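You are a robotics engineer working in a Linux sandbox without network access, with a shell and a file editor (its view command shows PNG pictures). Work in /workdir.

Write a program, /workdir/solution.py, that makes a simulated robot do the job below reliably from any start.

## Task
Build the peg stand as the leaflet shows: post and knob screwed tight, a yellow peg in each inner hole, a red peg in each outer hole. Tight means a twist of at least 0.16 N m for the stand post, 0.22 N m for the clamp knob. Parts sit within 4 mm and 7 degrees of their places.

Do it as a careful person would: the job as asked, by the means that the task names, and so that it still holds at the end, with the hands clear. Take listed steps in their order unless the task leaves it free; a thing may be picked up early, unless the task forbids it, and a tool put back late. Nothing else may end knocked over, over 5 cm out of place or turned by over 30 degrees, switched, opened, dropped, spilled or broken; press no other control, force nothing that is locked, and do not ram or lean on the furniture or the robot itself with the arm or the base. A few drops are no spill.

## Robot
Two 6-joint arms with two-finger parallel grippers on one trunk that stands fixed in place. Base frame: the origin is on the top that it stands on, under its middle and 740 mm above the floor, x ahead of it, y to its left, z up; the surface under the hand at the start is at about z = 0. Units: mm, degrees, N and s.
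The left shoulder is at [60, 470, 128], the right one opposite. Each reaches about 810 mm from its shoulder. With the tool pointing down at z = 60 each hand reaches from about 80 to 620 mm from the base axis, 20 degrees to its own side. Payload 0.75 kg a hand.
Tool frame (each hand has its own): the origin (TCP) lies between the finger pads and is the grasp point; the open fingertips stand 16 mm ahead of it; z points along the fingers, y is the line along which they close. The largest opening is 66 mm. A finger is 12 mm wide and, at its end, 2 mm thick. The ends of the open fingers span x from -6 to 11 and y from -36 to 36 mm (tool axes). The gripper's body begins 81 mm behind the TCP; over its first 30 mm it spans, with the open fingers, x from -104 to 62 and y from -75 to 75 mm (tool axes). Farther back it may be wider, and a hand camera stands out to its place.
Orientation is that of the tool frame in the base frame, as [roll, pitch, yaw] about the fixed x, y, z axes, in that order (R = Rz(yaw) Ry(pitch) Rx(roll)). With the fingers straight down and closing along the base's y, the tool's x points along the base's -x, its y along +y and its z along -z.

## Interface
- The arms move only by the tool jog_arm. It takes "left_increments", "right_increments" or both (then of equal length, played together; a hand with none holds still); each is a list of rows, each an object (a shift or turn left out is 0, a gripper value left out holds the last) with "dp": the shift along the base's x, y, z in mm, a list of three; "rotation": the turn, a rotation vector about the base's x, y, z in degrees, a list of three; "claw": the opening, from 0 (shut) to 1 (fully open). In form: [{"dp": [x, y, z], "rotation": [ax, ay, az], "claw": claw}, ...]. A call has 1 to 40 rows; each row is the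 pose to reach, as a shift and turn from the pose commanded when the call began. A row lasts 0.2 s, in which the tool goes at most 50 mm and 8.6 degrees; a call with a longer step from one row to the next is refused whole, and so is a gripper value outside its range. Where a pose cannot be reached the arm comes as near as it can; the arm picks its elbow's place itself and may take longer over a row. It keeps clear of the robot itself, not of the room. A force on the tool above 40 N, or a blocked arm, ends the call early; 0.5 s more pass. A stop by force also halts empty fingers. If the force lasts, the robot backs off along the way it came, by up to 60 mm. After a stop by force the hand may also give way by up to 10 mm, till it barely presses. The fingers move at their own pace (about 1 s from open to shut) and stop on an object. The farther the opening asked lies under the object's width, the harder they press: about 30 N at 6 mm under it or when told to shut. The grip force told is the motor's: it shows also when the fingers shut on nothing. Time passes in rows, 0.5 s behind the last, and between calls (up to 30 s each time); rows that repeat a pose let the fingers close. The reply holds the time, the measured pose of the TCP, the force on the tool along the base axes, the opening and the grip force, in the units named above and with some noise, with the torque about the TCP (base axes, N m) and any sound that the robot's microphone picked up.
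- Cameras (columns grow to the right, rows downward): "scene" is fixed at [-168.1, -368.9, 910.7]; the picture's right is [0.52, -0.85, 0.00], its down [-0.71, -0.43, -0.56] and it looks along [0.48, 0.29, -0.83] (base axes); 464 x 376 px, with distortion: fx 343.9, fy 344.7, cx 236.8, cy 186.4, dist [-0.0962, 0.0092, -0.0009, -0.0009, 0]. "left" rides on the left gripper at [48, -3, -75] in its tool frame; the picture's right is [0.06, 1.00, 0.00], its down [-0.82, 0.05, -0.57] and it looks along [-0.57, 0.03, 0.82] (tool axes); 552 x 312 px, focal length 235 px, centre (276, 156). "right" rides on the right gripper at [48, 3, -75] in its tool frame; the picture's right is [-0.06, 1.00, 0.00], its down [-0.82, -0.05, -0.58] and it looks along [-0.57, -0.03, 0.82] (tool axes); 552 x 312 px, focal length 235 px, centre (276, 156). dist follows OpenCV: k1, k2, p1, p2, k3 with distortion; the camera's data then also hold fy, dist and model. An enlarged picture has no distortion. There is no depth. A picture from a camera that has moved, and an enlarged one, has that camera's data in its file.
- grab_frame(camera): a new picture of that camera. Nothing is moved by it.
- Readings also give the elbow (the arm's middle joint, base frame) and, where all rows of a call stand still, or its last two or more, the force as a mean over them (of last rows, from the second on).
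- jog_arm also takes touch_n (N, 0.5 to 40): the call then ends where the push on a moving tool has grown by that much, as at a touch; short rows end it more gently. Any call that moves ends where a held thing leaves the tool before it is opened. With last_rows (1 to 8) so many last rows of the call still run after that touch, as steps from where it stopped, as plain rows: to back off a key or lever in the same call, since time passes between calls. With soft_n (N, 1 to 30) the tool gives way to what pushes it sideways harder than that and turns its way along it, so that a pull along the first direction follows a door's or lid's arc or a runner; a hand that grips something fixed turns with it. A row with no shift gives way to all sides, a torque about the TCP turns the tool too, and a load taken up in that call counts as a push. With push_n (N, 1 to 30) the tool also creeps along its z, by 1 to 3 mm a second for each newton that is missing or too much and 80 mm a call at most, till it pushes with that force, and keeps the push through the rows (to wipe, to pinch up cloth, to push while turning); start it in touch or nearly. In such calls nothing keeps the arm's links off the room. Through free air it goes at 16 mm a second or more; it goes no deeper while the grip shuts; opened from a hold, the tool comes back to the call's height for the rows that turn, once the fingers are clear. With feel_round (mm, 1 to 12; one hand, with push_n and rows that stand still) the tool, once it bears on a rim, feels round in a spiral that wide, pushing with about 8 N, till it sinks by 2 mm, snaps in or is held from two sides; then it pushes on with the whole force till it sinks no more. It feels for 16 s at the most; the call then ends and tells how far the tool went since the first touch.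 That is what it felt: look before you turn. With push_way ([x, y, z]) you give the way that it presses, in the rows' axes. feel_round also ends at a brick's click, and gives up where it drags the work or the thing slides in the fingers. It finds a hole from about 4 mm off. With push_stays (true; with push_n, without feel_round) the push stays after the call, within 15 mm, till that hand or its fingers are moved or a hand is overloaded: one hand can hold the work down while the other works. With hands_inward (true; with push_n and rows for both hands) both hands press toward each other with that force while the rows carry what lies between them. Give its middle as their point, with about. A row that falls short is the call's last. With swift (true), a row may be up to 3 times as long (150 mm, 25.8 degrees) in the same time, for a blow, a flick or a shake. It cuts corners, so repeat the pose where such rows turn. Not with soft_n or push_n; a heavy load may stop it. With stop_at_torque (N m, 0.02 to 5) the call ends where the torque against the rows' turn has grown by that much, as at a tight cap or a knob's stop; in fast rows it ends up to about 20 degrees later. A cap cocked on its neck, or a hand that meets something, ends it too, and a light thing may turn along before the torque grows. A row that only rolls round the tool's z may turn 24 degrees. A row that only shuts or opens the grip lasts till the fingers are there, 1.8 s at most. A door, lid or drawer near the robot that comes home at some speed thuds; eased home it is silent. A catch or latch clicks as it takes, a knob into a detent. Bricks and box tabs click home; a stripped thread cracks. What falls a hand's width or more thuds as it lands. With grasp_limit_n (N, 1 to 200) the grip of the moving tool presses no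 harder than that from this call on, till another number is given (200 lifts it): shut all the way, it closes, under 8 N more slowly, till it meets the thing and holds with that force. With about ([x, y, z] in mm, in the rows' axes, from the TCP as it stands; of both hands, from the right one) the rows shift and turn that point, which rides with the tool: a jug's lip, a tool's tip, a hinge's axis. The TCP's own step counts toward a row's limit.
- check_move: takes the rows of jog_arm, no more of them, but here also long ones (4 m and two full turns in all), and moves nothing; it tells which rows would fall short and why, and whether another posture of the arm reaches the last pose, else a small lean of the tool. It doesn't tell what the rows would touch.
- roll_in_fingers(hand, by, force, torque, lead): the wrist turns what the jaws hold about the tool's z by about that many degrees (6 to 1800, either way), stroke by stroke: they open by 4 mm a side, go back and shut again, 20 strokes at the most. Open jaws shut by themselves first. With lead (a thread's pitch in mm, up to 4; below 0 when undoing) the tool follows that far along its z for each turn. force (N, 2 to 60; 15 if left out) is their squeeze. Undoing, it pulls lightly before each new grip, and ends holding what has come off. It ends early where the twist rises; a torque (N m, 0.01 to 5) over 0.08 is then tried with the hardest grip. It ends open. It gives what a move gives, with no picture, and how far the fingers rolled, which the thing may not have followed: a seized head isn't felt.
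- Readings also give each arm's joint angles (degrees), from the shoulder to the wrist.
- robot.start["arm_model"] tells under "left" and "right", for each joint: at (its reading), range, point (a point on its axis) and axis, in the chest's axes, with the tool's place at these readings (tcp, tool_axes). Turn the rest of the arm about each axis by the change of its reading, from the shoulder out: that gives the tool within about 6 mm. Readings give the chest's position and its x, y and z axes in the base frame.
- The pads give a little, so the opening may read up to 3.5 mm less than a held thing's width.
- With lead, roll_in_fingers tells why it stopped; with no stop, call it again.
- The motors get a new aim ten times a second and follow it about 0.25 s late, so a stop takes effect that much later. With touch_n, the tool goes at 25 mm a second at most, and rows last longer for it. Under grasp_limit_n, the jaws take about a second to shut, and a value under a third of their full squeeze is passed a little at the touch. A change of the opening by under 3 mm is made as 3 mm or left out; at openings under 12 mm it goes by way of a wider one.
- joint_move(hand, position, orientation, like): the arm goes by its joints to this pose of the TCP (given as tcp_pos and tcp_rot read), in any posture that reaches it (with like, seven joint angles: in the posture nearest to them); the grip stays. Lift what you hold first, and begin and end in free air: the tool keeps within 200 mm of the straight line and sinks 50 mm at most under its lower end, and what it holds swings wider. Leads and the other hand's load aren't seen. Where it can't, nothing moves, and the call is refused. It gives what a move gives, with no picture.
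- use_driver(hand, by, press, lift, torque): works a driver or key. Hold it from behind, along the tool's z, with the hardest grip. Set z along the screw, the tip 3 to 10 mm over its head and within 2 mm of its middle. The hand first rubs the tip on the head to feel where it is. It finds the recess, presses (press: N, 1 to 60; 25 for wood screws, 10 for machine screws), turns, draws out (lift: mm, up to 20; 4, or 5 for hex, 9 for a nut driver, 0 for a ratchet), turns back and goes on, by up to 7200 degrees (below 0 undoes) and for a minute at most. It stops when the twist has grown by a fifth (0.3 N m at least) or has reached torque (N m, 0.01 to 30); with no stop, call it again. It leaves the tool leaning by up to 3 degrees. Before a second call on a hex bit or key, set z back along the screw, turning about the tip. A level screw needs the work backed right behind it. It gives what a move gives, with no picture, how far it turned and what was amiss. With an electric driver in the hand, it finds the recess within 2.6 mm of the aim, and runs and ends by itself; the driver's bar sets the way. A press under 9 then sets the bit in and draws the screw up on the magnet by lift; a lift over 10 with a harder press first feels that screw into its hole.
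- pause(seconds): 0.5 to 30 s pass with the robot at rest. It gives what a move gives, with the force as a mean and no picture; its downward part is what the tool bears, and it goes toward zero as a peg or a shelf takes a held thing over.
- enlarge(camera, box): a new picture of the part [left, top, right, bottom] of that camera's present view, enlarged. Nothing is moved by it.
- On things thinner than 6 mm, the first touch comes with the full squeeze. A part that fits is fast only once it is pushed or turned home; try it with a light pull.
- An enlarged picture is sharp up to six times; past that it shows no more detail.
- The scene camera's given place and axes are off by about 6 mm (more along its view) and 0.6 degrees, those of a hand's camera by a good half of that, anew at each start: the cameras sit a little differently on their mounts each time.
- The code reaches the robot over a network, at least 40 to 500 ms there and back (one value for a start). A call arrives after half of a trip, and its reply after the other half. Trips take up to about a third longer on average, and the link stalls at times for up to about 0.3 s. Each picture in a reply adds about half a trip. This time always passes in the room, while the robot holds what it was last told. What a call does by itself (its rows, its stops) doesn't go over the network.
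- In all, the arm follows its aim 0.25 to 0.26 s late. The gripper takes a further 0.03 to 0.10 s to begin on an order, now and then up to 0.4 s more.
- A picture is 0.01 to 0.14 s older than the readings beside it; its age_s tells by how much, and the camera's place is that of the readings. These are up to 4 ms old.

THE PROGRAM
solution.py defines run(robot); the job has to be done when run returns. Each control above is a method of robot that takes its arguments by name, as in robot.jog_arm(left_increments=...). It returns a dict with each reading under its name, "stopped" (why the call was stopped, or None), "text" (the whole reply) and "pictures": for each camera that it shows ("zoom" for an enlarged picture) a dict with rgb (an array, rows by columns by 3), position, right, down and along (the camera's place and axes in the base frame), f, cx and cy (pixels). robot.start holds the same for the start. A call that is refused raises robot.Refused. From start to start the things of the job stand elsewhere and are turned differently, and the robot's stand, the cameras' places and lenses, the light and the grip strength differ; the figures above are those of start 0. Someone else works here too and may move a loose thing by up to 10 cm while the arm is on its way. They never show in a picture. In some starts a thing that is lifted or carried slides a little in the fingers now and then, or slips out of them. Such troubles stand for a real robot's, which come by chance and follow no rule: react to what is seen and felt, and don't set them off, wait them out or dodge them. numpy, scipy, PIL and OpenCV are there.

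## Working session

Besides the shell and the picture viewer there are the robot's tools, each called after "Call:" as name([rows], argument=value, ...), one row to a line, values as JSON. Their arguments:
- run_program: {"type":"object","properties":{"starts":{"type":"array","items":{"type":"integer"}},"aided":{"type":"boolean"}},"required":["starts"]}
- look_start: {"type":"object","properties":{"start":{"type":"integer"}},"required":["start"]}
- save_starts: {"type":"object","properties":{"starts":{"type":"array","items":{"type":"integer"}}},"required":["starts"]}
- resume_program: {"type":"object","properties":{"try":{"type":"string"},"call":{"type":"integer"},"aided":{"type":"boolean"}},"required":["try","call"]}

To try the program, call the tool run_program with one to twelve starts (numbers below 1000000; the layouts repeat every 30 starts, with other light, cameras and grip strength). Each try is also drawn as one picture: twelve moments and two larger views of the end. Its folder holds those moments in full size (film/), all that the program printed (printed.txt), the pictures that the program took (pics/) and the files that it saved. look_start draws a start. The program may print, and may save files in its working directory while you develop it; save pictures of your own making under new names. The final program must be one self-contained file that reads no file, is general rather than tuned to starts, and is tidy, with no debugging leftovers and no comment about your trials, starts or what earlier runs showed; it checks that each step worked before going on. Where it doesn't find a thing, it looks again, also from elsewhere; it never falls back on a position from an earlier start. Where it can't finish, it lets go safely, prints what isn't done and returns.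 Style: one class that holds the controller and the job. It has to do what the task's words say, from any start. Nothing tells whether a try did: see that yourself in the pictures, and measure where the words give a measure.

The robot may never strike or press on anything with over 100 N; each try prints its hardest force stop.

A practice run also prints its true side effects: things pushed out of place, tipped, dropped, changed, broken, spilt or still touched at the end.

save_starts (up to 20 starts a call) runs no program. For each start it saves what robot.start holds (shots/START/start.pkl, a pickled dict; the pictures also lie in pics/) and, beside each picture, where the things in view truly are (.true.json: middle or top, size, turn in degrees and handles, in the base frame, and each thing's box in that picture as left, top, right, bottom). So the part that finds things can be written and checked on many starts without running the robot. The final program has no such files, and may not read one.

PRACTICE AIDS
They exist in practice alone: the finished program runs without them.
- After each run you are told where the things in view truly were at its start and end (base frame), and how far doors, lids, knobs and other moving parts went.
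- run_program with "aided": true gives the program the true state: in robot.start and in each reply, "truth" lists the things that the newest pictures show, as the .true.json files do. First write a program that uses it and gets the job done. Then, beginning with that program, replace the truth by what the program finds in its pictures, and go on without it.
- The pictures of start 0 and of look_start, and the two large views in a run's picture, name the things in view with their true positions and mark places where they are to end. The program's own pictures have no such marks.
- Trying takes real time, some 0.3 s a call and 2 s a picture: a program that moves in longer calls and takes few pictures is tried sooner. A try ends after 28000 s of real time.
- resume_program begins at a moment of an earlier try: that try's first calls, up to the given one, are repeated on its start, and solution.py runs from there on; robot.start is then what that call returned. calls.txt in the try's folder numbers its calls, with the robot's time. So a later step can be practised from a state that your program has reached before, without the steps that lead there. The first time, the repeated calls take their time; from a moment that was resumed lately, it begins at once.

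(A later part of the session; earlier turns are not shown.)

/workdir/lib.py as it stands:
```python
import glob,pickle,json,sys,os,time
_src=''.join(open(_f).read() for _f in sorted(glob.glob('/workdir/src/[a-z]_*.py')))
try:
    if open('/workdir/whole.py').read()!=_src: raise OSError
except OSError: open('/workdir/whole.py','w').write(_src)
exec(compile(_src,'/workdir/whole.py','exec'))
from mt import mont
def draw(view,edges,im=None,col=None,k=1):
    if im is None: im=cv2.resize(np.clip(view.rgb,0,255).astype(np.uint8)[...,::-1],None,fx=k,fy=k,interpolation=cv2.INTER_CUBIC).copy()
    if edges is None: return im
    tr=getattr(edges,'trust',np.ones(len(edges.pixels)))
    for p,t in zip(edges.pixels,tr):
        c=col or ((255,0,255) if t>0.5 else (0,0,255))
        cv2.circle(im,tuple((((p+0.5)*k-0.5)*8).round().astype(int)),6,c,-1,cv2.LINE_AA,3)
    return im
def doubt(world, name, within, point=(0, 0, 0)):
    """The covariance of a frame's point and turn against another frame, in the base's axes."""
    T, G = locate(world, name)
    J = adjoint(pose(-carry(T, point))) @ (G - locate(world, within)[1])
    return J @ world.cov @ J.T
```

Call:
run_program(starts=[185,197,215,223,225,227,213,217,222,229,232,236], aided=true)

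```text
start 185: the program ran to its end; ended at 1504 s after 877 calls; force stops 0; side effects: none; picture: runs/049_start185/film.png
truly, at the start (base frame, mm): weighted foot middle [276.0, 23.0, 28.0], turned 44.0 degrees; arm hub middle [468.0, 104.0, 25.0], turned -177.0 degrees; peg arm middle [231.0, 179.0, 15.0], turned -7.0 degrees; yellow hanging peg middle [180.0, -150.0, 46.0], turned -94.0 degrees; red hanging peg middle [172.0, -249.0, 46.0], turned -94.0 degrees; peg arm middle [187.0, 269.0, 22.0], turned 26.0 degrees; yellow hanging peg middle [241.0, -204.0, 46.0], turned -94.0 degrees; red hanging peg middle [176.0, -199.0, 46.0], turned -94.0 degrees; peg arm middle [304.0, 378.0, 15.0], turned 175.0 degrees; yellow hanging peg middle [234.0, -304.0, 46.0], turned -94.0 degrees; red hanging peg middle [245.0, -154.0, 46.0], turned -94.0 degrees; peg arm middle [422.0, 319.0, 22.0], turned -117.0 degrees; yellow hanging peg middle [169.0, -299.0, 46.0], turned -94.0 degrees; red hanging peg middle [237.0, -254.0, 46.0], turned -94.0 degrees; stand post middle [434.0, -86.0, 21.0], turned -90.0 degrees; clamp knob middle [353.0, -242.0, 18.0], turned -94.0 degrees
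truly, at the end (base frame, mm): weighted foot middle [213.0, -24.0, 28.0], turned 45.0 degrees; arm hub middle [213.0, -24.0, 251.0], turned 114.0 degrees; peg arm middle [245.0, -96.0, 252.0], turned -66.0 degrees; yellow hanging peg middle [244.0, -92.0, 244.0], turned -65.0 degrees; red hanging peg middle [265.0, -140.0, 241.0], turned -67.0 degrees; peg arm middle [286.0, 8.0, 251.0], turned 24.0 degrees; yellow hanging peg middle [282.0, 6.0, 242.0], turned -156.0 degrees; red hanging peg middle [330.0, 27.0, 241.0], turned -157.0 degrees; peg arm middle [179.0, 47.0, 251.0], turned 116.0 degrees; yellow hanging peg middle [181.0, 43.0, 242.0], turned -67.0 degrees; red hanging peg middle [97.0, -75.0, 241.0], turned 23.0 degrees; peg arm middle [141.0, -56.0, 252.0], turned -156.0 degrees; yellow hanging peg middle [145.0, -54.0, 243.0], turned 24.0 degrees; red hanging peg middle [159.0, 90.0, 241.0], turned -66.0 degrees; stand post middle [213.0, -24.0, 157.0], turned -125.0 degrees; clamp knob middle [213.0, -24.0, 278.0], turned 59.0 degrees
The peg stand is built.

start 197: the program ran to its end; ended at 1627 s after 921 calls; force stops 0; side effects: none; picture: runs/049_start197/film.png
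truly, at the start (base frame, mm): weighted foot middle [234.0, 51.0, 28.0], turned -115.0 degrees; arm hub middle [536.0, -79.0, 23.0], turned -173.0 degrees; peg arm middle [220.0, 234.0, 10.0], turned -8.0 degrees; yellow hanging peg middle [233.0, -118.0, 46.0], turned -91.0 degrees; red hanging peg middle [232.0, -218.0, 46.0], turned -91.0 degrees; peg arm middle [479.0, 355.0, 15.0], turned -98.0 degrees; yellow hanging peg middle [298.0, -168.0, 46.0], turned -91.0 degrees; red hanging peg middle [233.0, -168.0, 46.0], turned -91.0 degrees; peg arm middle [304.0, 395.0, 25.0], turned -97.0 degrees; yellow hanging peg middle [297.0, -268.0, 46.0], turned -91.0 degrees; red hanging peg middle [298.0, -118.0, 46.0], turned -91.0 degrees; peg arm middle [408.0, 322.0, 27.0], turned -91.0 degrees; yellow hanging peg middle [232.0, -268.0, 46.0], turned -91.0 degrees; red hanging peg middle [297.0, -218.0, 46.0], turned -91.0 degrees; stand post middle [412.0, -67.0, 22.0], turned -45.0 degrees; clamp knob middle [412.0, -199.0, 18.0], turned -91.0 degrees
truly, at the end (base frame, mm): weighted foot middle [237.0, 5.0, 28.0], turned -113.0 degrees; arm hub middle [237.0, 5.0, 251.0], turned -156.0 degrees; peg arm middle [166.0, -30.0, 251.0], turned -153.0 degrees; yellow hanging peg middle [269.0, -63.0, 243.0], turned -63.0 degrees; red hanging peg middle [353.0, 57.0, 242.0], turned -155.0 degrees; peg arm middle [309.0, 37.0, 251.0], turned 24.0 degrees; yellow hanging peg middle [205.0, 73.0, 243.0], turned -65.0 degrees; red hanging peg middle [123.0, -52.0, 241.0], turned -150.0 degrees; peg arm middle [271.0, -66.0, 252.0], turned -64.0 degrees; yellow hanging peg middle [305.0, 35.0, 242.0], turned -156.0 degrees; red hanging peg middle [183.0, 120.0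, 242.0], turned -64.0 degrees; peg arm middle [203.0, 76.0, 251.0], turned 116.0 degrees; yellow hanging peg middle [170.0, -28.0, 244.0], turned -150.0 degrees; red hanging peg middle [292.0, -109.0, 242.0], turned -65.0 degrees; stand post middle [237.0, 5.0, 157.0], turned -180.0 degrees; clamp knob middle [237.0, 5.0, 278.0], turned 174.0 degrees
The peg stand is built.

start 215: the program ran to its end; ended at 1532 s after 884 calls; force stops 0; side effects: none; picture: runs/049_start215/film.png
truly, at the start (base frame, mm): weighted foot middle [276.0, 23.0, 28.0], turned 44.0 degrees; arm hub middle [468.0, 104.0, 25.0], turned -177.0 degrees; peg arm middle [231.0, 179.0, 15.0], turned -7.0 degrees; yellow hanging peg middle [180.0, -150.0, 46.0], turned -94.0 degrees; red hanging peg middle [172.0, -249.0, 46.0], turned -94.0 degrees; peg arm middle [187.0, 269.0, 22.0], turned 26.0 degrees; yellow hanging peg middle [241.0, -204.0, 46.0], turned -94.0 degrees; red hanging peg middle [176.0, -199.0, 46.0], turned -94.0 degrees; peg arm middle [304.0, 378.0, 15.0], turned 175.0 degrees; yellow hanging peg middle [234.0, -304.0, 46.0], turned -94.0 degrees; red hanging peg middle [244.0, -154.0, 46.0], turned -94.0 degrees; peg arm middle [422.0, 319.0, 22.0], turned -117.0 degrees; yellow hanging peg middle [169.0, -299.0, 46.0], turned -94.0 degrees; red hanging peg middle [237.0, -254.0, 46.0], turned -94.0 degrees; stand post middle [434.0, -86.0, 21.0], turned -90.0 degrees; clamp knob middle [353.0, -242.0, 18.0], turned -94.0 degrees
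truly, at the end (base frame, mm): weighted foot middle [228.0, -20.0, 28.0], turned 46.0 degrees; arm hub middle [227.0, -20.0, 251.0], turned 27.0 degrees; peg arm middle [263.0, -90.0, 252.0], turned -63.0 degrees; yellow hanging peg middle [161.0, -53.0, 243.0], turned -152.0 degrees; red hanging peg middle [285.0, -133.0, 241.0], turned 116.0 degrees; peg arm middle [298.0, 14.0, 251.0], turned 26.0 degrees; yellow hanging peg middle [192.0, 46.0, 243.0], turned -63.0 degrees; red hanging peg middle [115.0, -78.0, 243.0], turned -152.0 degrees; peg arm middle [190.0, 49.0, 251.0], turned 119.0 degrees; yellow hanging peg middle [295.0, 13.0, 243.0], turned -158.0 degrees; red hanging peg middle [167.0, 91.0, 241.0], turned -64.0 degrees; peg arm middle [157.0, -56.0, 252.0], turned -153.0 degrees; yellow hanging peg middle [261.0, -87.0, 243.0], turned 117.0 degrees; red hanging peg middle [342.0, 35.0, 241.0], turned -153.0 degrees; stand post middle [228.0, -20.0, 157.0], turned -113.0 degrees; clamp knob middle [228.0, -20.0, 278.0], turned 63.0 degrees
The peg stand is built.

start 223: the program ran to its end; ended at 1829 s after 852 calls; force stops 0; side effects: none; picture: runs/049_start223/film.png
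truly, at the start (base frame, mm): weighted foot middle [285.0, -38.0, 28.0], turned 75.0 degrees; arm hub middle [446.0, -16.0, 25.0], turned 14.0 degrees; peg arm middle [140.0, 253.0, 15.0], turned -90.0 degrees; yellow hanging peg middle [231.0, -196.0, 46.0], turned -88.0 degrees; red hanging peg middle [234.0, -296.0, 46.0], turned -88.0 degrees; peg arm middle [277.0, 122.0, 15.0], turned 1.0 degrees; yellow hanging peg middle [298.0, -244.0, 46.0], turned -88.0 degrees; red hanging peg middle [233.0, -246.0, 46.0], turned -88.0 degrees; peg arm middle [463.0, 287.0, 15.0], turned 129.0 degrees; yellow hanging peg middle [301.0, -344.0, 46.0], turned -88.0 degrees; red hanging peg middle [296.0, -194.0, 46.0], turned -88.0 degrees; peg arm middle [351.0, 289.0, 26.0], turned -55.0 degrees; yellow hanging peg middle [236.0, -346.0, 46.0], turned -88.0 degrees; red hanging peg middle [299.0, -294.0, 46.0], turned -88.0 degrees; stand post middle [460.0, -101.0, 21.0], turned -75.0 degrees; clamp knob middle [414.0, -270.0, 18.0], turned -88.0 degrees
truly, at the end (base frame, mm): weighted foot middle [248.0, -33.0, 28.0], turned 73.0 degrees; arm hub middle [248.0, -33.0, 251.0], turned 25.0 degrees; peg arm middle [176.0, -64.0, 252.0], turned -156.0 degrees; yellow hanging peg middle [279.0, -100.0, 243.0], turned -68.0 degrees; red hanging peg middle [131.0, -83.0, 243.0], turned 26.0 degrees; peg arm middle [320.0, -1.0, 251.0], turned 24.0 degrees; yellow hanging peg middle [317.0, -2.0, 243.0], turned -158.0 degrees; red hanging peg middle [194.0, 82.0, 241.0], turned -65.0 degrees; peg arm middle [214.0, 39.0, 251.0], turned 115.0 degrees; yellow hanging peg middle [216.0, 36.0, 243.0], turned -68.0 degrees; red hanging peg middle [303.0, -147.0, 242.0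], turned -66.0 degrees; peg arm middle [281.0, -104.0, 252.0], turned -65.0 degrees; yellow hanging peg middle [179.0, -63.0, 244.0], turned 23.0 degrees; red hanging peg middle [365.0, 19.0, 241.0], turned -155.0 degrees; stand post middle [248.0, -33.0, 157.0], turned -118.0 degrees; clamp knob middle [248.0, -33.0, 278.0], turned -173.0 degrees
Trying again: the arm 4 lies otherwise than planned.
Trying again: the arm 4 is not where it was.
The peg stand is built.

start 225: the program ran to its end; ended at 1741 s after 905 calls; force stops 0; side effects: none; picture: runs/049_start225/film.png
truly, at the start (base frame, mm): weighted foot middle [309.0, -19.0, 28.0], turned -25.0 degrees; arm hub middle [483.0, 18.0, 25.0], turned 128.0 degrees; peg arm middle [207.0, 283.0, 11.0], turned 173.0 degrees; yellow hanging peg middle [257.0, -169.0, 46.0], turned -92.0 degrees; red hanging peg middle [254.0, -269.0, 46.0], turned -92.0 degrees; peg arm middle [525.0, 289.0, 15.0], turned 102.0 degrees; yellow hanging peg middle [321.0, -221.0, 46.0], turned -92.0 degrees; red hanging peg middle [256.0, -219.0, 46.0], turned -92.0 degrees; peg arm middle [413.0, 306.0, 26.0], turned -165.0 degrees; yellow hanging peg middle [318.0, -321.0, 46.0], turned -92.0 degrees; red hanging peg middle [322.0, -171.0, 46.0], turned -92.0 degrees; peg arm middle [303.0, 173.0, 15.0], turned 179.0 degrees; yellow hanging peg middle [253.0, -319.0, 46.0], turned -92.0 degrees; red hanging peg middle [319.0, -271.0, 46.0], turned -92.0 degrees; stand post middle [370.0, -178.0, 131.0], turned 3.0 degrees; clamp knob middle [421.0, -245.0, 18.0], turned 103.0 degrees
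truly, at the end (base frame, mm): weighted foot middle [291.0, -43.0, 28.0], turned -30.0 degrees; arm hub middle [291.0, -42.0, 251.0], turned 132.0 degrees; peg arm middle [350.0, 10.0, 252.0], turned 41.0 degrees; yellow hanging peg middle [240.0, 12.0, 243.0], turned -48.0 degrees; red hanging peg middle [374.0, -139.0, 242.0], turned -51.0 degrees; peg arm middle [237.0, 15.0, 252.0], turned 134.0 degrees; yellow hanging peg middle [237.0, -93.0, 242.0], turned -135.0 degrees; red hanging peg middle [204.0, 50.0, 242.0], turned -46.0 degrees; peg arm middle [342.0, -102.0, 251.0], turned -50.0 degrees; yellow hanging peg middle [347.0, 7.0, 243.0], turned 39.0 degrees; red hanging peg middle [199.0, -130.0, 241.0], turned -138.0 degrees; peg arm middle [234.0, -96.0, 251.0], turned -136.0 degrees; yellow hanging peg middle [340.0, -99.0, 244.0], turned 128.0 degrees; red hanging peg middle [386.0, 41.0, 241.0], turned -141.0 degrees; stand post middle [291.0, -43.0, 157.0], turned 12.0 degrees; clamp knob middle [291.0, -43.0, 278.0], turned 23.0 degrees
The peg stand is built.

start 227: the program ran to its end; ended at 1761 s after 908 calls; force stops 0; side effects: none; picture: runs/049_start227/film.png
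truly, at the start (base frame, mm): weighted foot middle [234.0, 51.0, 28.0], turned -115.0 degrees; arm hub middle [536.0, -79.0, 23.0], turned -173.0 degrees; peg arm middle [220.0, 234.0, 10.0], turned -8.0 degrees; yellow hanging peg middle [233.0, -118.0, 46.0], turned -91.0 degrees; red hanging peg middle [232.0, -218.0, 46.0], turned -91.0 degrees; peg arm middle [479.0, 355.0, 15.0], turned -98.0 degrees; yellow hanging peg middle [298.0, -168.0, 46.0], turned -91.0 degrees; red hanging peg middle [233.0, -168.0, 46.0], turned -91.0 degrees; peg arm middle [304.0, 395.0, 25.0], turned -97.0 degrees; yellow hanging peg middle [297.0, -268.0, 46.0], turned -91.0 degrees; red hanging peg middle [298.0, -118.0, 46.0], turned -91.0 degrees; peg arm middle [408.0, 322.0, 27.0], turned -91.0 degrees; yellow hanging peg middle [232.0, -268.0, 46.0], turned -91.0 degrees; red hanging peg middle [297.0, -218.0, 46.0], turned -91.0 degrees; stand post middle [412.0, -67.0, 22.0], turned -45.0 degrees; clamp knob middle [412.0, -199.0, 18.0], turned -91.0 degrees
truly, at the end (base frame, mm): weighted foot middle [228.0, -11.0, 28.0], turned -115.0 degrees; arm hub middle [228.0, -11.0, 251.0], turned -148.0 degrees; peg arm middle [163.0, -56.0, 252.0], turned -145.0 degrees; yellow hanging peg middle [166.0, -53.0, 243.0], turned -145.0 degrees; red hanging peg middle [336.0, 55.0, 241.0], turned -148.0 degrees; peg arm middle [295.0, 30.0, 252.0], turned 31.0 degrees; yellow hanging peg middle [268.0, -74.0, 243.0], turned -58.0 degrees; red hanging peg middle [124.0, -83.0, 243.0], turned -144.0 degrees; peg arm middle [270.0, -77.0, 252.0], turned -57.0 degrees; yellow hanging peg middle [188.0, 53.0, 243.0], turned -57.0 degrees; red hanging peg middle [161.0,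 97.0, 242.0], turned -59.0 degrees; peg arm middle [186.0, 56.0, 251.0], turned 122.0 degrees; yellow hanging peg middle [292.0, 28.0, 243.0], turned 32.0 degrees; red hanging peg middle [297.0, -118.0, 242.0], turned -58.0 degrees; stand post middle [228.0, -11.0, 157.0], turned -157.0 degrees; clamp knob middle [228.0, -11.0, 278.0], turned 170.0 degrees
The peg stand is built.

start 213: the program ran to its end; ended at 1659 s after 847 calls; force stops 0; side effects: none; picture: runs/049_start213/film.png
truly, at the start (base frame, mm): weighted foot middle [197.0, -5.0, 28.0], turned 35.0 degrees; arm hub middle [393.0, -97.0, 25.0], turned 71.0 degrees; peg arm middle [250.0, 288.0, 27.0], turned -80.0 degrees; yellow hanging peg middle [164.0, -161.0, 46.0], turned -104.0 degrees; red hanging peg middle [141.0, -258.0, 46.0], turned -104.0 degrees; peg arm middle [316.0, 257.0, 27.0], turned -104.0 degrees; yellow hanging peg middle [216.0, -225.0, 46.0], turned -104.0 degrees; red hanging peg middle [153.0, -209.0, 46.0], turned -104.0 degrees; peg arm middle [374.0, 243.0, 27.0], turned -104.0 degrees; yellow hanging peg middle [192.0, -322.0, 46.0], turned -104.0 degrees; red hanging peg middle [227.0, -176.0, 46.0], turned -104.0 degrees; peg arm middle [477.0, 322.0, 11.0], turned 91.0 degrees; yellow hanging peg middle [129.0, -307.0, 46.0], turned -104.0 degrees; red hanging peg middle [204.0, -273.0, 46.0], turned -104.0 degrees; stand post middle [455.0, -132.0, 20.0], turned 93.0 degrees; clamp knob middle [268.0, -271.0, 18.0], turned -88.0 degrees
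truly, at the end (base frame, mm): weighted foot middle [238.0, -19.0, 28.0], turned 44.0 degrees; arm hub middle [238.0, -19.0, 251.0], turned 124.0 degrees; peg arm middle [283.0, -84.0, 252.0], turned -55.0 degrees; yellow hanging peg middle [176.0, -61.0, 243.0], turned -146.0 degrees; red hanging peg middle [311.0, -123.0, 241.0], turned 125.0 degrees; peg arm middle [192.0, 45.0, 251.0], turned 126.0 degrees; yellow hanging peg middle [194.0, 42.0, 244.0], turned -52.0 degrees; red hanging peg middle [163.0, 84.0, 242.0], turned -54.0 degrees; peg arm middle [304.0, 24.0, 252.0], turned 33.0 degrees; yellow hanging peg middle [301.0, 22.0, 243.0], turned 35.0 degrees; red hanging peg middle [344.0, 51.0, 241.0], turned -146.0 degrees; peg arm middle [173.0, -64.0, 251.0], turned -145.0 degrees; yellow hanging peg middle [281.0, -80.0, 243.0], turned 124.0 degrees; red hanging peg middle [134.0, -91.0, 241.0], turned -146.0 degrees; stand post middle [238.0, -19.0, 157.0], turned -22.0 degrees; clamp knob middle [238.0, -19.0, 278.0], turned 159.0 degrees
Trying again: the arm 4 is not where it was.
The peg stand is built.

start 217: the program ran to its end; ended at 1410 s after 791 calls; force stops 0; side effects: none; picture: runs/049_start217/film.png
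truly, at the start (base frame, mm): weighted foot middle [271.0, 61.0, 28.0], turned 42.0 degrees; arm hub middle [532.0, -161.0, 25.0], turned 110.0 degrees; peg arm middle [238.0, 334.0, 27.0], turned -91.0 degrees; yellow hanging peg middle [250.0, -141.0, 46.0], turned -90.0 degrees; red hanging peg middle [250.0, -241.0, 46.0], turned -90.0 degrees; peg arm middle [300.0, 301.0, 27.0], turned -90.0 degrees; yellow hanging peg middle [315.0, -191.0, 46.0], turned -90.0 degrees; red hanging peg middle [250.0, -191.0, 46.0], turned -90.0 degrees; peg arm middle [360.0, 301.0, 27.0], turned -90.0 degrees; yellow hanging peg middle [315.0, -291.0, 46.0], turned -90.0 degrees; red hanging peg middle [315.0, -141.0, 46.0], turned -90.0 degrees; peg arm middle [447.0, 334.0, 22.0], turned 90.0 degrees; yellow hanging peg middle [250.0, -291.0, 46.0], turned -90.0 degrees; red hanging peg middle [315.0, -241.0, 46.0], turned -90.0 degrees; stand post middle [447.0, -100.0, 22.0], turned -176.0 degrees; clamp knob middle [385.0, -229.0, 18.0], turned 123.0 degrees
truly, at the end (base frame, mm): weighted foot middle [256.0, -27.0, 28.0], turned 40.0 degrees; arm hub middle [255.0, -27.0, 251.0], turned 36.0 degrees; peg arm middle [300.0, -91.0, 251.0], turned -56.0 degrees; yellow hanging peg middle [316.0, 18.0, 243.0], turned -144.0 degrees; red hanging peg middle [156.0, -106.0, 242.0], turned -140.0 degrees; peg arm middle [209.0, 37.0, 252.0], turned 126.0 degrees; yellow hanging peg middle [197.0, -73.0, 242.0], turned -144.0 degrees; red hanging peg middle [327.0, -131.0, 241.0], turned -55.0 degrees; peg arm middle [194.0, -75.0, 252.0], turned -141.0 degrees; yellow hanging peg middle [211.0, 34.0, 244.0], turned -54.0 degrees; red hanging peg middle [181.0, 76.0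, 242.0], turned -54.0 degrees; peg arm middle [319.0, 20.0, 252.0], turned 37.0 degrees; yellow hanging peg middle [298.0, -88.0, 243.0], turned -55.0 degrees; red hanging peg middle [358.0, 49.0, 242.0], turned -141.0 degrees; stand post middle [256.0, -27.0, 157.0], turned -172.0 degrees; clamp knob middle [256.0, -27.0, 278.0], turned 27.0 degrees
Trying again: the arm 1 is not where it was.
The peg stand is built.

start 222: the program ran to its end; ended at 1794 s after 902 calls; force stops 0; side effects: none; picture: runs/049_start222/film.png
truly, at the start (base frame, mm): weighted foot middle [314.0, -30.0, 28.0], turned 79.0 degrees; arm hub middle [388.0, 109.0, 25.0], turned -77.0 degrees; peg arm middle [197.0, 158.0, 10.0], turned 10.0 degrees; yellow hanging peg middle [220.0, -193.0, 46.0], turned -94.0 degrees; red hanging peg middle [213.0, -293.0, 46.0], turned -94.0 degrees; peg arm middle [203.0, 323.0, 14.0], turned -95.0 degrees; yellow hanging peg middle [281.0, -248.0, 46.0], turned -94.0 degrees; red hanging peg middle [217.0, -243.0, 46.0], turned -94.0 degrees; peg arm middle [337.0, 259.0, 27.0], turned 131.0 degrees; yellow hanging peg middle [274.0, -348.0, 46.0], turned -94.0 degrees; red hanging peg middle [285.0, -198.0, 46.0], turned -94.0 degrees; peg arm middle [461.0, 307.0, 14.0], turned -96.0 degrees; yellow hanging peg middle [209.0, -343.0, 46.0], turned -94.0 degrees; red hanging peg middle [278.0, -298.0, 46.0], turned -94.0 degrees; stand post middle [339.0, -218.0, 131.0], turned 76.0 degrees; clamp knob middle [341.0, -292.0, 18.0], turned -129.0 degrees
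truly, at the end (base frame, mm): weighted foot middle [257.0, -31.0, 28.0], turned 76.0 degrees; arm hub middle [257.0, -31.0, 251.0], turned 43.0 degrees; peg arm middle [309.0, -91.0, 251.0], turned -49.0 degrees; yellow hanging peg middle [206.0, 23.0, 243.0], turned -46.0 degrees; red hanging peg middle [170.0, 61.0, 241.0], turned 134.0 degrees; peg arm middle [315.0, 22.0, 251.0], turned 43.0 degrees; yellow hanging peg middle [307.0, -87.0, 243.0], turned -48.0 degrees; red hanging peg middle [341.0, -127.0, 241.0], turned -49.0 degrees; peg arm middle [199.0, -85.0, 252.0], turned -137.0 degrees; yellow hanging peg middle [313.0, 20.0, 243.0], turned 42.0 degrees; red hanging peg middle [351.0, 56.0, 243.0], turned -139.0 degrees; peg arm middle [203.0, 26.0, 252.0], turned 133.0 degrees; yellow hanging peg middle [202.0, -82.0, 243.0], turned 44.0 degrees; red hanging peg middle [164.0, -118.0, 243.0], turned 45.0 degrees; stand post middle [257.0, -31.0, 157.0], turned 90.0 degrees; clamp knob middle [257.0, -31.0, 278.0], turned 124.0 degrees
Trying again: the left arm was stopped on its way.
Trying again: the arm 2 does not go in.
The peg stand is built.

start 229: the program ran to its end; ended at 1621 s after 937 calls; force stops 0; side effects: none; picture: runs/049_start229/film.png
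truly, at the start (base frame, mm): weighted foot middle [215.0, 37.0, 28.0], turned -29.0 degrees; arm hub middle [424.0, -34.0, 25.0], turned -92.0 degrees; peg arm middle [202.0, 340.0, 11.0], turned 100.0 degrees; yellow hanging peg middle [193.0, -152.0, 46.0], turned -98.0 degrees; red hanging peg middle [180.0, -251.0, 46.0], turned -98.0 degrees; peg arm middle [245.0, 184.0, 23.0], turned 168.0 degrees; yellow hanging peg middle [251.0, -210.0, 46.0], turned -98.0 degrees; red hanging peg middle [187.0, -202.0, 46.0], turned -98.0 degrees; peg arm middle [361.0, 271.0, 27.0], turned -98.0 degrees; yellow hanging peg middle [238.0, -310.0, 46.0], turned -98.0 degrees; red hanging peg middle [258.0, -161.0, 46.0], turned -98.0 degrees; peg arm middle [485.0, 292.0, 15.0], turned 63.0 degrees; yellow hanging peg middle [174.0, -301.0, 46.0], turned -98.0 degrees; red hanging peg middle [245.0, -260.0, 46.0], turned -98.0 degrees; stand post middle [386.0, -141.0, 22.0], turned -139.0 degrees; clamp knob middle [382.0, -257.0, 18.0], turned -44.0 degrees
truly, at the end (base frame, mm): weighted foot middle [255.0, -21.0, 28.0], turned -23.0 degrees; arm hub middle [254.0, -21.0, 251.0], turned -142.0 degrees; peg arm middle [192.0, -69.0, 252.0], turned -142.0 degrees; yellow hanging peg middle [315.0, 24.0, 244.0], turned -143.0 degrees; red hanging peg middle [329.0, -123.0, 241.0], turned 123.0 degrees; peg arm middle [318.0, 26.0, 251.0], turned 35.0 degrees; yellow hanging peg middle [208.0, 39.0, 243.0], turned 132.0 degrees; red hanging peg middle [357.0, 53.0, 241.0], turned -141.0 degrees; peg arm middle [301.0, -84.0, 251.0], turned -54.0 degrees; yellow hanging peg middle [298.0, -81.0, 242.0], turned 125.0 degrees; red hanging peg middle [154.0, -99.0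, 242.0], turned -140.0 degrees; peg arm middle [205.0, 41.0, 251.0], turned 129.0 degrees; yellow hanging peg middle [195.0, -66.0, 243.0], turned 39.0 degrees; red hanging peg middle [175.0, 79.0, 241.0], turned 129.0 degrees; stand post middle [255.0, -21.0, 157.0], turned -170.0 degrees; clamp knob middle [255.0, -21.0, 278.0], turned 107.0 degrees
The peg stand is built.

start 232: the program ran to its end; ended at 1641 s after 897 calls; force stops 0; side effects: none; picture: runs/049_start232/film.png
truly, at the start (base frame, mm): weighted foot middle [216.0, -28.0, 28.0], turned -19.0 degrees; arm hub middle [380.0, 46.0, 25.0], turned 150.0 degrees; peg arm middle [324.0, 130.0, 15.0], turned 16.0 degrees; yellow hanging peg middle [282.0, -188.0, 46.0], turned -86.0 degrees; red hanging peg middle [288.0, -288.0, 46.0], turned -86.0 degrees; peg arm middle [247.0, 313.0, 10.0], turned -8.0 degrees; yellow hanging peg middle [350.0, -234.0, 46.0], turned -86.0 degrees; red hanging peg middle [285.0, -238.0, 46.0], turned -86.0 degrees; peg arm middle [364.0, 259.0, 27.0], turned -86.0 degrees; yellow hanging peg middle [356.0, -334.0, 46.0], turned -86.0 degrees; red hanging peg middle [347.0, -184.0, 46.0], turned -86.0 degrees; peg arm middle [424.0, 263.0, 27.0], turned -86.0 degrees; yellow hanging peg middle [291.0, -338.0, 46.0], turned -86.0 degrees; red hanging peg middle [353.0, -284.0, 46.0], turned -86.0 degrees; stand post middle [547.0, -57.0, 19.0], turned -17.0 degrees; clamp knob middle [466.0, -257.0, 18.0], turned -86.0 degrees
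truly, at the end (base frame, mm): weighted foot middle [291.0, -71.0, 28.0], turned -15.0 degrees; arm hub middle [290.0, -71.0, 251.0], turned -142.0 degrees; peg arm middle [341.0, -131.0, 252.0], turned -50.0 degrees; yellow hanging peg middle [245.0, -11.0, 243.0], turned -54.0 degrees; red hanging peg middle [391.0, 7.0, 243.0], turned -142.0 degrees; peg arm middle [227.0, -118.0, 251.0], turned -143.0 degrees; yellow hanging peg middle [338.0, -128.0, 243.0], turned -50.0 degrees; red hanging peg middle [189.0, -147.0, 241.0], turned -143.0 degrees; peg arm middle [242.0, -8.0, 251.0], turned 128.0 degrees; yellow hanging peg middle [231.0, -116.0, 242.0], turned 35.0 degrees; red hanging peg middle [372.0, -168.0, 242.0], turned -50.0 degrees; peg arm middle [352.0, -22.0, 252.0], turned 38.0 degrees; yellow hanging peg middle [349.0, -24.0, 243.0], turned -145.0 degrees; red hanging peg middle [213.0, 29.0, 241.0], turned -55.0 degrees; stand post middle [291.0, -71.0, 157.0], turned -118.0 degrees; clamp knob middle [291.0, -71.0, 278.0], turned -177.0 degrees
The peg stand is built.

start 236: the program ran to its end; ended at 1908 s after 906 calls; force stops 0; side effects: none; picture: runs/049_start236/film.png
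truly, at the start (base frame, mm): weighted foot middle [198.0, 65.0, 28.0], turned 85.0 degrees; arm hub middle [434.0, 27.0, 25.0], turned 169.0 degrees; peg arm middle [218.0, 241.0, 27.0], turned 75.0 degrees; yellow hanging peg middle [231.0, -192.0, 46.0], turned -92.0 degrees; red hanging peg middle [228.0, -292.0, 46.0], turned -92.0 degrees; peg arm middle [328.0, 79.0, 15.0], turned 90.0 degrees; yellow hanging peg middle [294.0, -244.0, 46.0], turned -92.0 degrees; red hanging peg middle [229.0, -242.0, 46.0], turned -92.0 degrees; peg arm middle [314.0, 305.0, 26.0], turned -127.0 degrees; yellow hanging peg middle [292.0, -344.0, 46.0], turned -92.0 degrees; red hanging peg middle [296.0, -194.0, 46.0], turned -92.0 degrees; peg arm middle [486.0, 192.0, 23.0], turned -147.0 degrees; yellow hanging peg middle [227.0, -342.0, 46.0], turned -92.0 degrees; red hanging peg middle [293.0, -294.0, 46.0], turned -92.0 degrees; stand post middle [439.0, -127.0, 22.0], turned 171.0 degrees; clamp knob middle [369.0, -266.0, 18.0], turned 2.0 degrees
truly, at the end (base frame, mm): weighted foot middle [274.0, -31.0, 28.0], turned 86.0 degrees; arm hub middle [274.0, -31.0, 251.0], turned -141.0 degrees; peg arm middle [337.0, 17.0, 251.0], turned 37.0 degrees; yellow hanging peg middle [334.0, 14.0, 242.0], turned -140.0 degrees; red hanging peg middle [195.0, 69.0, 242.0], turned 129.0 degrees; peg arm middle [225.0, 31.0, 252.0], turned 129.0 degrees; yellow hanging peg middle [319.0, -90.0, 243.0], turned -53.0 degrees; red hanging peg middle [179.0, -115.0, 241.0], turned -139.0 degrees; peg arm middle [321.0, -94.0, 251.0], turned -54.0 degrees; yellow hanging peg middle [227.0, 27.0, 243.0], turned -51.0 degrees; red hanging peg middle [376.0, 46.0, 242.0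], turned -141.0 degrees; peg arm middle [215.0, -83.0, 251.0], turned -138.0 degrees; yellow hanging peg middle [218.0, -80.0, 244.0], turned 43.0 degrees; red hanging peg middle [350.0, -133.0, 242.0], turned -55.0 degrees; stand post middle [274.0, -31.0, 157.0], turned -57.0 degrees; clamp knob middle [274.0, -31.0, 278.0], turned -104.0 degrees
Trying again: the hub is not where it was.
The peg stand is built.
```

```bash
cd /workdir && for d in runs/049_*; do echo "== $d"; grep -nE "TROUBLE" $d/log.txt | cut -c1-200; done; cat sm; cat devjob.py
```

```text
== runs/049_start185
== runs/049_start197
== runs/049_start213
384:[294 562s] TROUBLE the arm 4 is not where it was ['fit_part', 'pick', 'pick', 'check_hold', 'lose']
== runs/049_start215
== runs/049_start217
316:[260 449s] TROUBLE the arm 1 is not where it was ['fit_part', 'pick', 'pick', 'lose']
== runs/049_start222
299:[245 486s] TROUBLE the left arm was stopped on its way ['fit_part', 'insert', 'insert', 'travel', 'travel', '<genexpr>', 'swing']
364:[289 580s] TROUBLE the arm 2 does not go in ['fit_part', 'insert', 'insert']
== runs/049_start223
242:[199 430s] TROUBLE the arm 4 lies otherwise than planned ['fit_part', 'pick', 'pick']
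256:[206 440s] TROUBLE the arm 4 is not where it was ['fit_part', 'pick', 'pick', 'lose']
== runs/049_start225
== runs/049_start227
== runs/049_start229
== runs/049_start232
== runs/049_start236
191:[162 355s] TROUBLE the hub is not where it was ['fit_part', 'pick', 'pick', 'lose']
#!/bin/bash
# one-line summary of each try of a run
for d in /workdir/runs/$1_*; do echo "== $(basename $d): $(grep -E 'STEP|TROUBLE|CRASH|PUT DOWN' $d/log.txt | sed -E "s/^\[([0-9]+) [0-9]+s\] /\1:/; s/STEP //; s/fit_part \('(.)[a-z]*',\)/\U\1/; s/slide_stand.*/slide/; s/screw .*/screw/; s/PUT DOWN.*/down/; s/seek \('([a-z0-9 ]*).*/seek \1/; s/TROUBLE (.*) \[.*'([a-z_]*)'\]/!!\1@\2/" | tr '\n' ' ')"; done
"""development wrapper: logging and checkpoints"""
from lib import *
import traceback
np.set_printoptions(linewidth=200,suppress=True,precision=1)
KIND={'weighted foot':'foot','arm hub':'hub','clamp knob':'knob','red hanging peg':'red','yellow hanging peg':'yellow','peg arm':'arm','stand post':'post'}
class Tap:
    def __init__(s,robot,n=0): s.r=robot; s.n=n; s.start=robot.start; s.Refused=robot.Refused; s.t=0; s.truth=robot.start.get('truth'); s.last=None; pickle.dump(robot.start,open('start.pkl','wb')) if not hasattr(robot,'replay') else 0
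    def __getattr__(s,name):
        if name.startswith('__'): raise AttributeError(name)
        def f(**k):
            s.n+=1
            try: r=getattr(s.r,name)(**k)
            except s.Refused as e: note('REFUSED',name,e,np.array(k.get('like',[])),np.array(k.get('position',[]))); s.n-=1; raise
            s.t=r.get('time_s',s.t); s.truth=r.get('truth',s.truth); s.last=r
            if name!='enlarge':
                with open('calls.pkl','ab') as fh: pickle.dump((s.n,name,k,{a:b for a,b in r.items() if a not in('text','pictures','truth')}),fh)
            extra=[l for l in r['text'].split('\n') if not l.startswith(('hardest press','stops so far','left_','right_','time_s','chest','left joints','right joints')) and name!='enlarge']
            if extra or r.get('stopped'): note('  <%s>'%name,r.get('stopped'),' | '.join(extra)[:300])
            return r
        return f
CUR=[None]; LOG=[]
def note(*a):
    if not LOG: LOG.append(open('log.txt','a'))
    t=CUR[0]; print('[%d %.0fs]'%(t.n,t.t) if t else '',*[round(x,2) if isinstance(x,float) else x for x in a],file=LOG[0],flush=True)
import lib; lib.note=note
def pr(T): return '%s %s'%(T[:3,3],Rotation.from_matrix(T[:3,:3]).as_euler('xyz',degrees=True))
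def restore(s,f):
    s.side=None; s.inspected=False; s.snags=[]; s.meant={}
    s.__dict__.update(pickle.load(open(f,'rb'))); s.__dict__.setdefault('table',s.mat)
    for a in s.arms.values(): a.__dict__.setdefault('mishaps',0)
    for n,p in s.world.nodes.items():
        if n in PARTS: p.model=SHAPES[PARTS[n]]
class Dev(PegStand):
    def __init__(s,robot,state=None):
        tap=CUR[0]=Tap(robot)
        if state:
            restore(s,state); tap.n=s.n; s.robot=tap; getattr(lib,'upgrade',lambda s:0)(s); hasattr(robot,'replay') or s.read(robot.start)
        else: super().__init__(tap)
    def save(s,tag):
        s.n=s.robot.n; d={k:v for k,v in s.__dict__.items() if k!='robot' and not callable(v)}
        pickle.dump(d,open(f'ck_{tag}.pkl','wb')); note('checkpoint',tag,'call',s.n)
    def rate(s,view,n,T):
        r=super().rate(view,n,T); view.rates.append(r); return r
    def match(s,view,*a,**k):
        view.rates=[]; r=super().match(view,*a,**k); im=draw(view,None)
        if view.rates:
            p,*o=view.rates; i=int(np.argmax(o))
            if o[i]>p+0.03: note('  RIVAL',a[0],i,'of',len(o),'mark %.2f -> %.2f'%(p,o[i]))
        os.makedirs('o',exist_ok=True)
        with open('sights.pkl','ab') as fh: pickle.dump((s.robot.n,{x.name:(s.at(x.name,view.camera),x.quality) for x in view.sights}),fh)
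        for x in view.sights: draw(view,x.edges,im)
        cv2.imwrite('o/%04d.jpg'%s.robot.n,im,[1,85])
        note('  see',view.camera[0],'f%d'%view.f,'chi %.0f'%view.surprise,' '.join('%s:%.0f'%(x.name.replace(' fingers','F').replace(' ','').replace('yellow','y').replace('red','r'),100*x.quality) for x in view.sights if x.edges.share>0.2 and x.name!='mat'),'mat',[int(100*x.quality) for x in view.sights if x.name=='mat' and len(x.edges.points)>25])
        return r
    def terr(s,n):
        """estimate less truth"""
        if n not in s.parts: return ''
        c=carry(s.at(n),s.parts[n].model.middle); tr=[t for t in s.robot.truth or [] if KIND.get(t['name'])==PARTS[n]]
        if not tr: return '%s at %s'%(n,c)
        t=min(tr,key=lambda t:norm(t['centre']-c))
        return '%s true %s tilt %s yaw %.0f err %s dtilt %.1f'%(n,np.array(t['centre']),t['tilt'],t['yaw'],c-t['centre'],angle_between(s.at(n)[:3,2],Z)/DEG-t['tilt'])
    def est(s,n):
        T=s.at(n); return '%s mid %s z %s yaw %.1f'%(n,carry(T,s.parts[n].model.middle),T[:3,2]/DEG,bearing(T[:3,0])/DEG)
    def err(s,h,T):
        A=s.at(h); return '%s %s'%(A[:3,3]-T[:3,3],turn_vector(A@inverse(T))/DEG)
    def F(s,h): return 'F %s M %s'%(s.arms[h].force,(s.arms[h].torque*100))
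    def lead(s,h,path,push=None,**k):
        a=s.arms[h]; before=(a.q.copy(),a.lag.copy(),a.touching,a.drag.copy()); r=super().lead(h,path,push,**k)
        with open('leads.pkl','ab') as fh: pickle.dump((s.robot.n,h,before,np.array(path),push,a.q.copy(),bool(r['stopped']),a.held),fh)
        return r
    def glide(s,h,goal,*a,**k):
        d=goal[:3,3]-s.at(h)[:3,3]; r=super().glide(h,goal,*a,**k); note('   glide',h[0],d,'err',s.err(h,goal),'F',s.arms[h].force,'push' if 'push' in k else ''); return r
    def roll(s,h,*a,**k):
        r=super().roll(h,*a,**k); note('   roll',h[0],'%.0f'%(s.arms[h].q[5]/DEG),'twist %.2f'%s.twist(h),'F',s.arms[h].force,'open',s.arms[h].opening); return r
    def set_jaws(s,h,o,*a):
        r=super().set_jaws(h,o,*a); note('   jaws',h[0],o,'->',s.arms[h].opening,r[h+'_gripper_force']); return r
    def travel(s,h,g):
        n=s.robot.n; t=time.process_time(); super().travel(h,g); note('   travel',h[0],traceback.extract_stack()[-2].name,g/DEG,'calls',s.robot.n-n,'miss %.1f'%sweep(g-s.arms[h].q),'cpu %.1f'%(time.process_time()-t))
    def look(s,h,n,*a):
        r=super().look(h,n,*a); note('    ',s.terr(n)); return r
    def see_stand(s,h,p,*a):
        r=super().see_stand(h,p,*a); n=s.arms[other_hand(h)].held or list(s.seated)[-1]; note('    ',s.terr(n))
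        so=getattr(s,'socket',None)
        if so and so.on in s.parts and n in s.parts:
            T=inverse(so.T)@s.at(n,so.on); tip=SEATS[PARTS[n]].tip
            note('    ',s.terr(so.on),'| tip',carry(T,tip)-tip,'lean',T[:2,2]/DEG,'sd',np.sqrt(np.diag(doubt(s.world,n,so.on,tip))[:3]))
        return r
    def pick(s,n,st):
        note('PICK',n,st.hand,'cost %.1f'%st.cost,'w',st.hold.width,'T',st.hold.T[:3,3],'tilt %.0f'%(st.hold.tilt/DEG)); super().pick(n,st); note('  picked, slip',s.err(st.hand,s.at(n)@st.hold.T))
    def insert(s,st,so):
        s.socket=so; note('INSERT',s.arms[st.hand].held,st.hand,so.on,so.index,'cost %.1f'%st.cost); super().insert(st,so)
    def put_down(s,st): note('PUT DOWN',st.hand,pr(inverse(s.mat)@st.frame)); super().put_down(st)
    def next_step(s):
        s.steps=getattr(s,'steps',0)+1; s.save('%02d'%s.steps); st=super().next_step()
        if st and not hasattr(st,'func'): st=functools.partial(lambda _,f=st:f(),0); st.func.__name__=st.func.__defaults__[0].__name__
        tr={KIND.get(t['name']):t for t in s.robot.truth or []}; note('  yaws',*['%s %s'%(k,tr[k]['yaw']) for k in ('foot','post','hub','knob') if k in tr])
        if st: note('STEP',st.func.__name__,st.args)
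        if getattr(s,'fails',0)>=getattr(lib,'STOP_FAILS',99) or (st and getattr(lib,'STOP_AT',None) in [(st.func.__name__,st.args[0])]): raise Stop
        return st
    def recover(s):
        e=sys.exc_info()[1]; s.fails=getattr(s,'fails',0)+1
        note('TROUBLE',e,[f.name for f in traceback.extract_tb(e.__traceback__)][1:]); super().recover()
class Stop(BaseException): pass
def go(robot,state=None):
    j=Dev(robot,state)
    if state: j.survey=lambda:0; j.fails=0
    try: j.work()
    except Stop: print('stopped')
    except Exception: note('CRASH',traceback.format_exc()); print('CRASH',traceback.format_exc()[-400:])

class Faulty(Dev):
    """drops carried parts on purpose, to exercise the recovery"""
    def plan_faults(s):
        foot=[t['centre'] for t in s.robot.truth if t['name']=='weighted foot'][0]
        s.rng=np.random.default_rng(int(abs(s.robot.start['left_tcp_pos'][0]*10+s.robot.start['right_tcp_pos'][1]*1000)))
        s.faults=lib.FAULTS(s.rng,foot); s.picks=collections.Counter(); s.due=None; note('FAULTS',s.faults,os.getcwd())
    def pick(s,n,st):
        s.due=None; loose=s.parts[n].parent=='mat'; super().pick(n,st); k=PARTS[n]
        if loose: s.picks[k]+=1; s.due=s.faults.pop((k,s.picks[k]),None)
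    def swing(s,h,goal,*a):
        arm=s.arms[h]
        if s.due is None or not arm.held: return super().swing(h,goal,*a)
        line=np.linspace(arm.q,goal,60); d=np.r_[0,np.cumsum(np.linalg.norm(np.diff(chain(h,line)[0][:,:3,3],axis=0),axis=1))]
        if d[-1]<s.due: s.due-=d[-1]; return super().swing(h,goal,*a)
        i=np.searchsorted(d,s.due); s.due=None
        while i>0 and abs(line[i,4])<STRAIGHT_WRIST: i-=1
        if i>0: super().swing(h,line[i],*a)
        note('INJECT',arm.held,s.est(arm.held)); s.set_jaws(h,arm.opening+10); s.robot.pause(seconds=0.5); s.set_jaws(h,0)
        raise Trouble('injected drop')
def go_faulty(robot):
    j=Faulty(robot); j.plan_faults()
    try: j.work()
    except Stop: print('stopped')
    except Exception: note('CRASH',traceback.format_exc()); print('CRASH',traceback.format_exc()[-400:])
```

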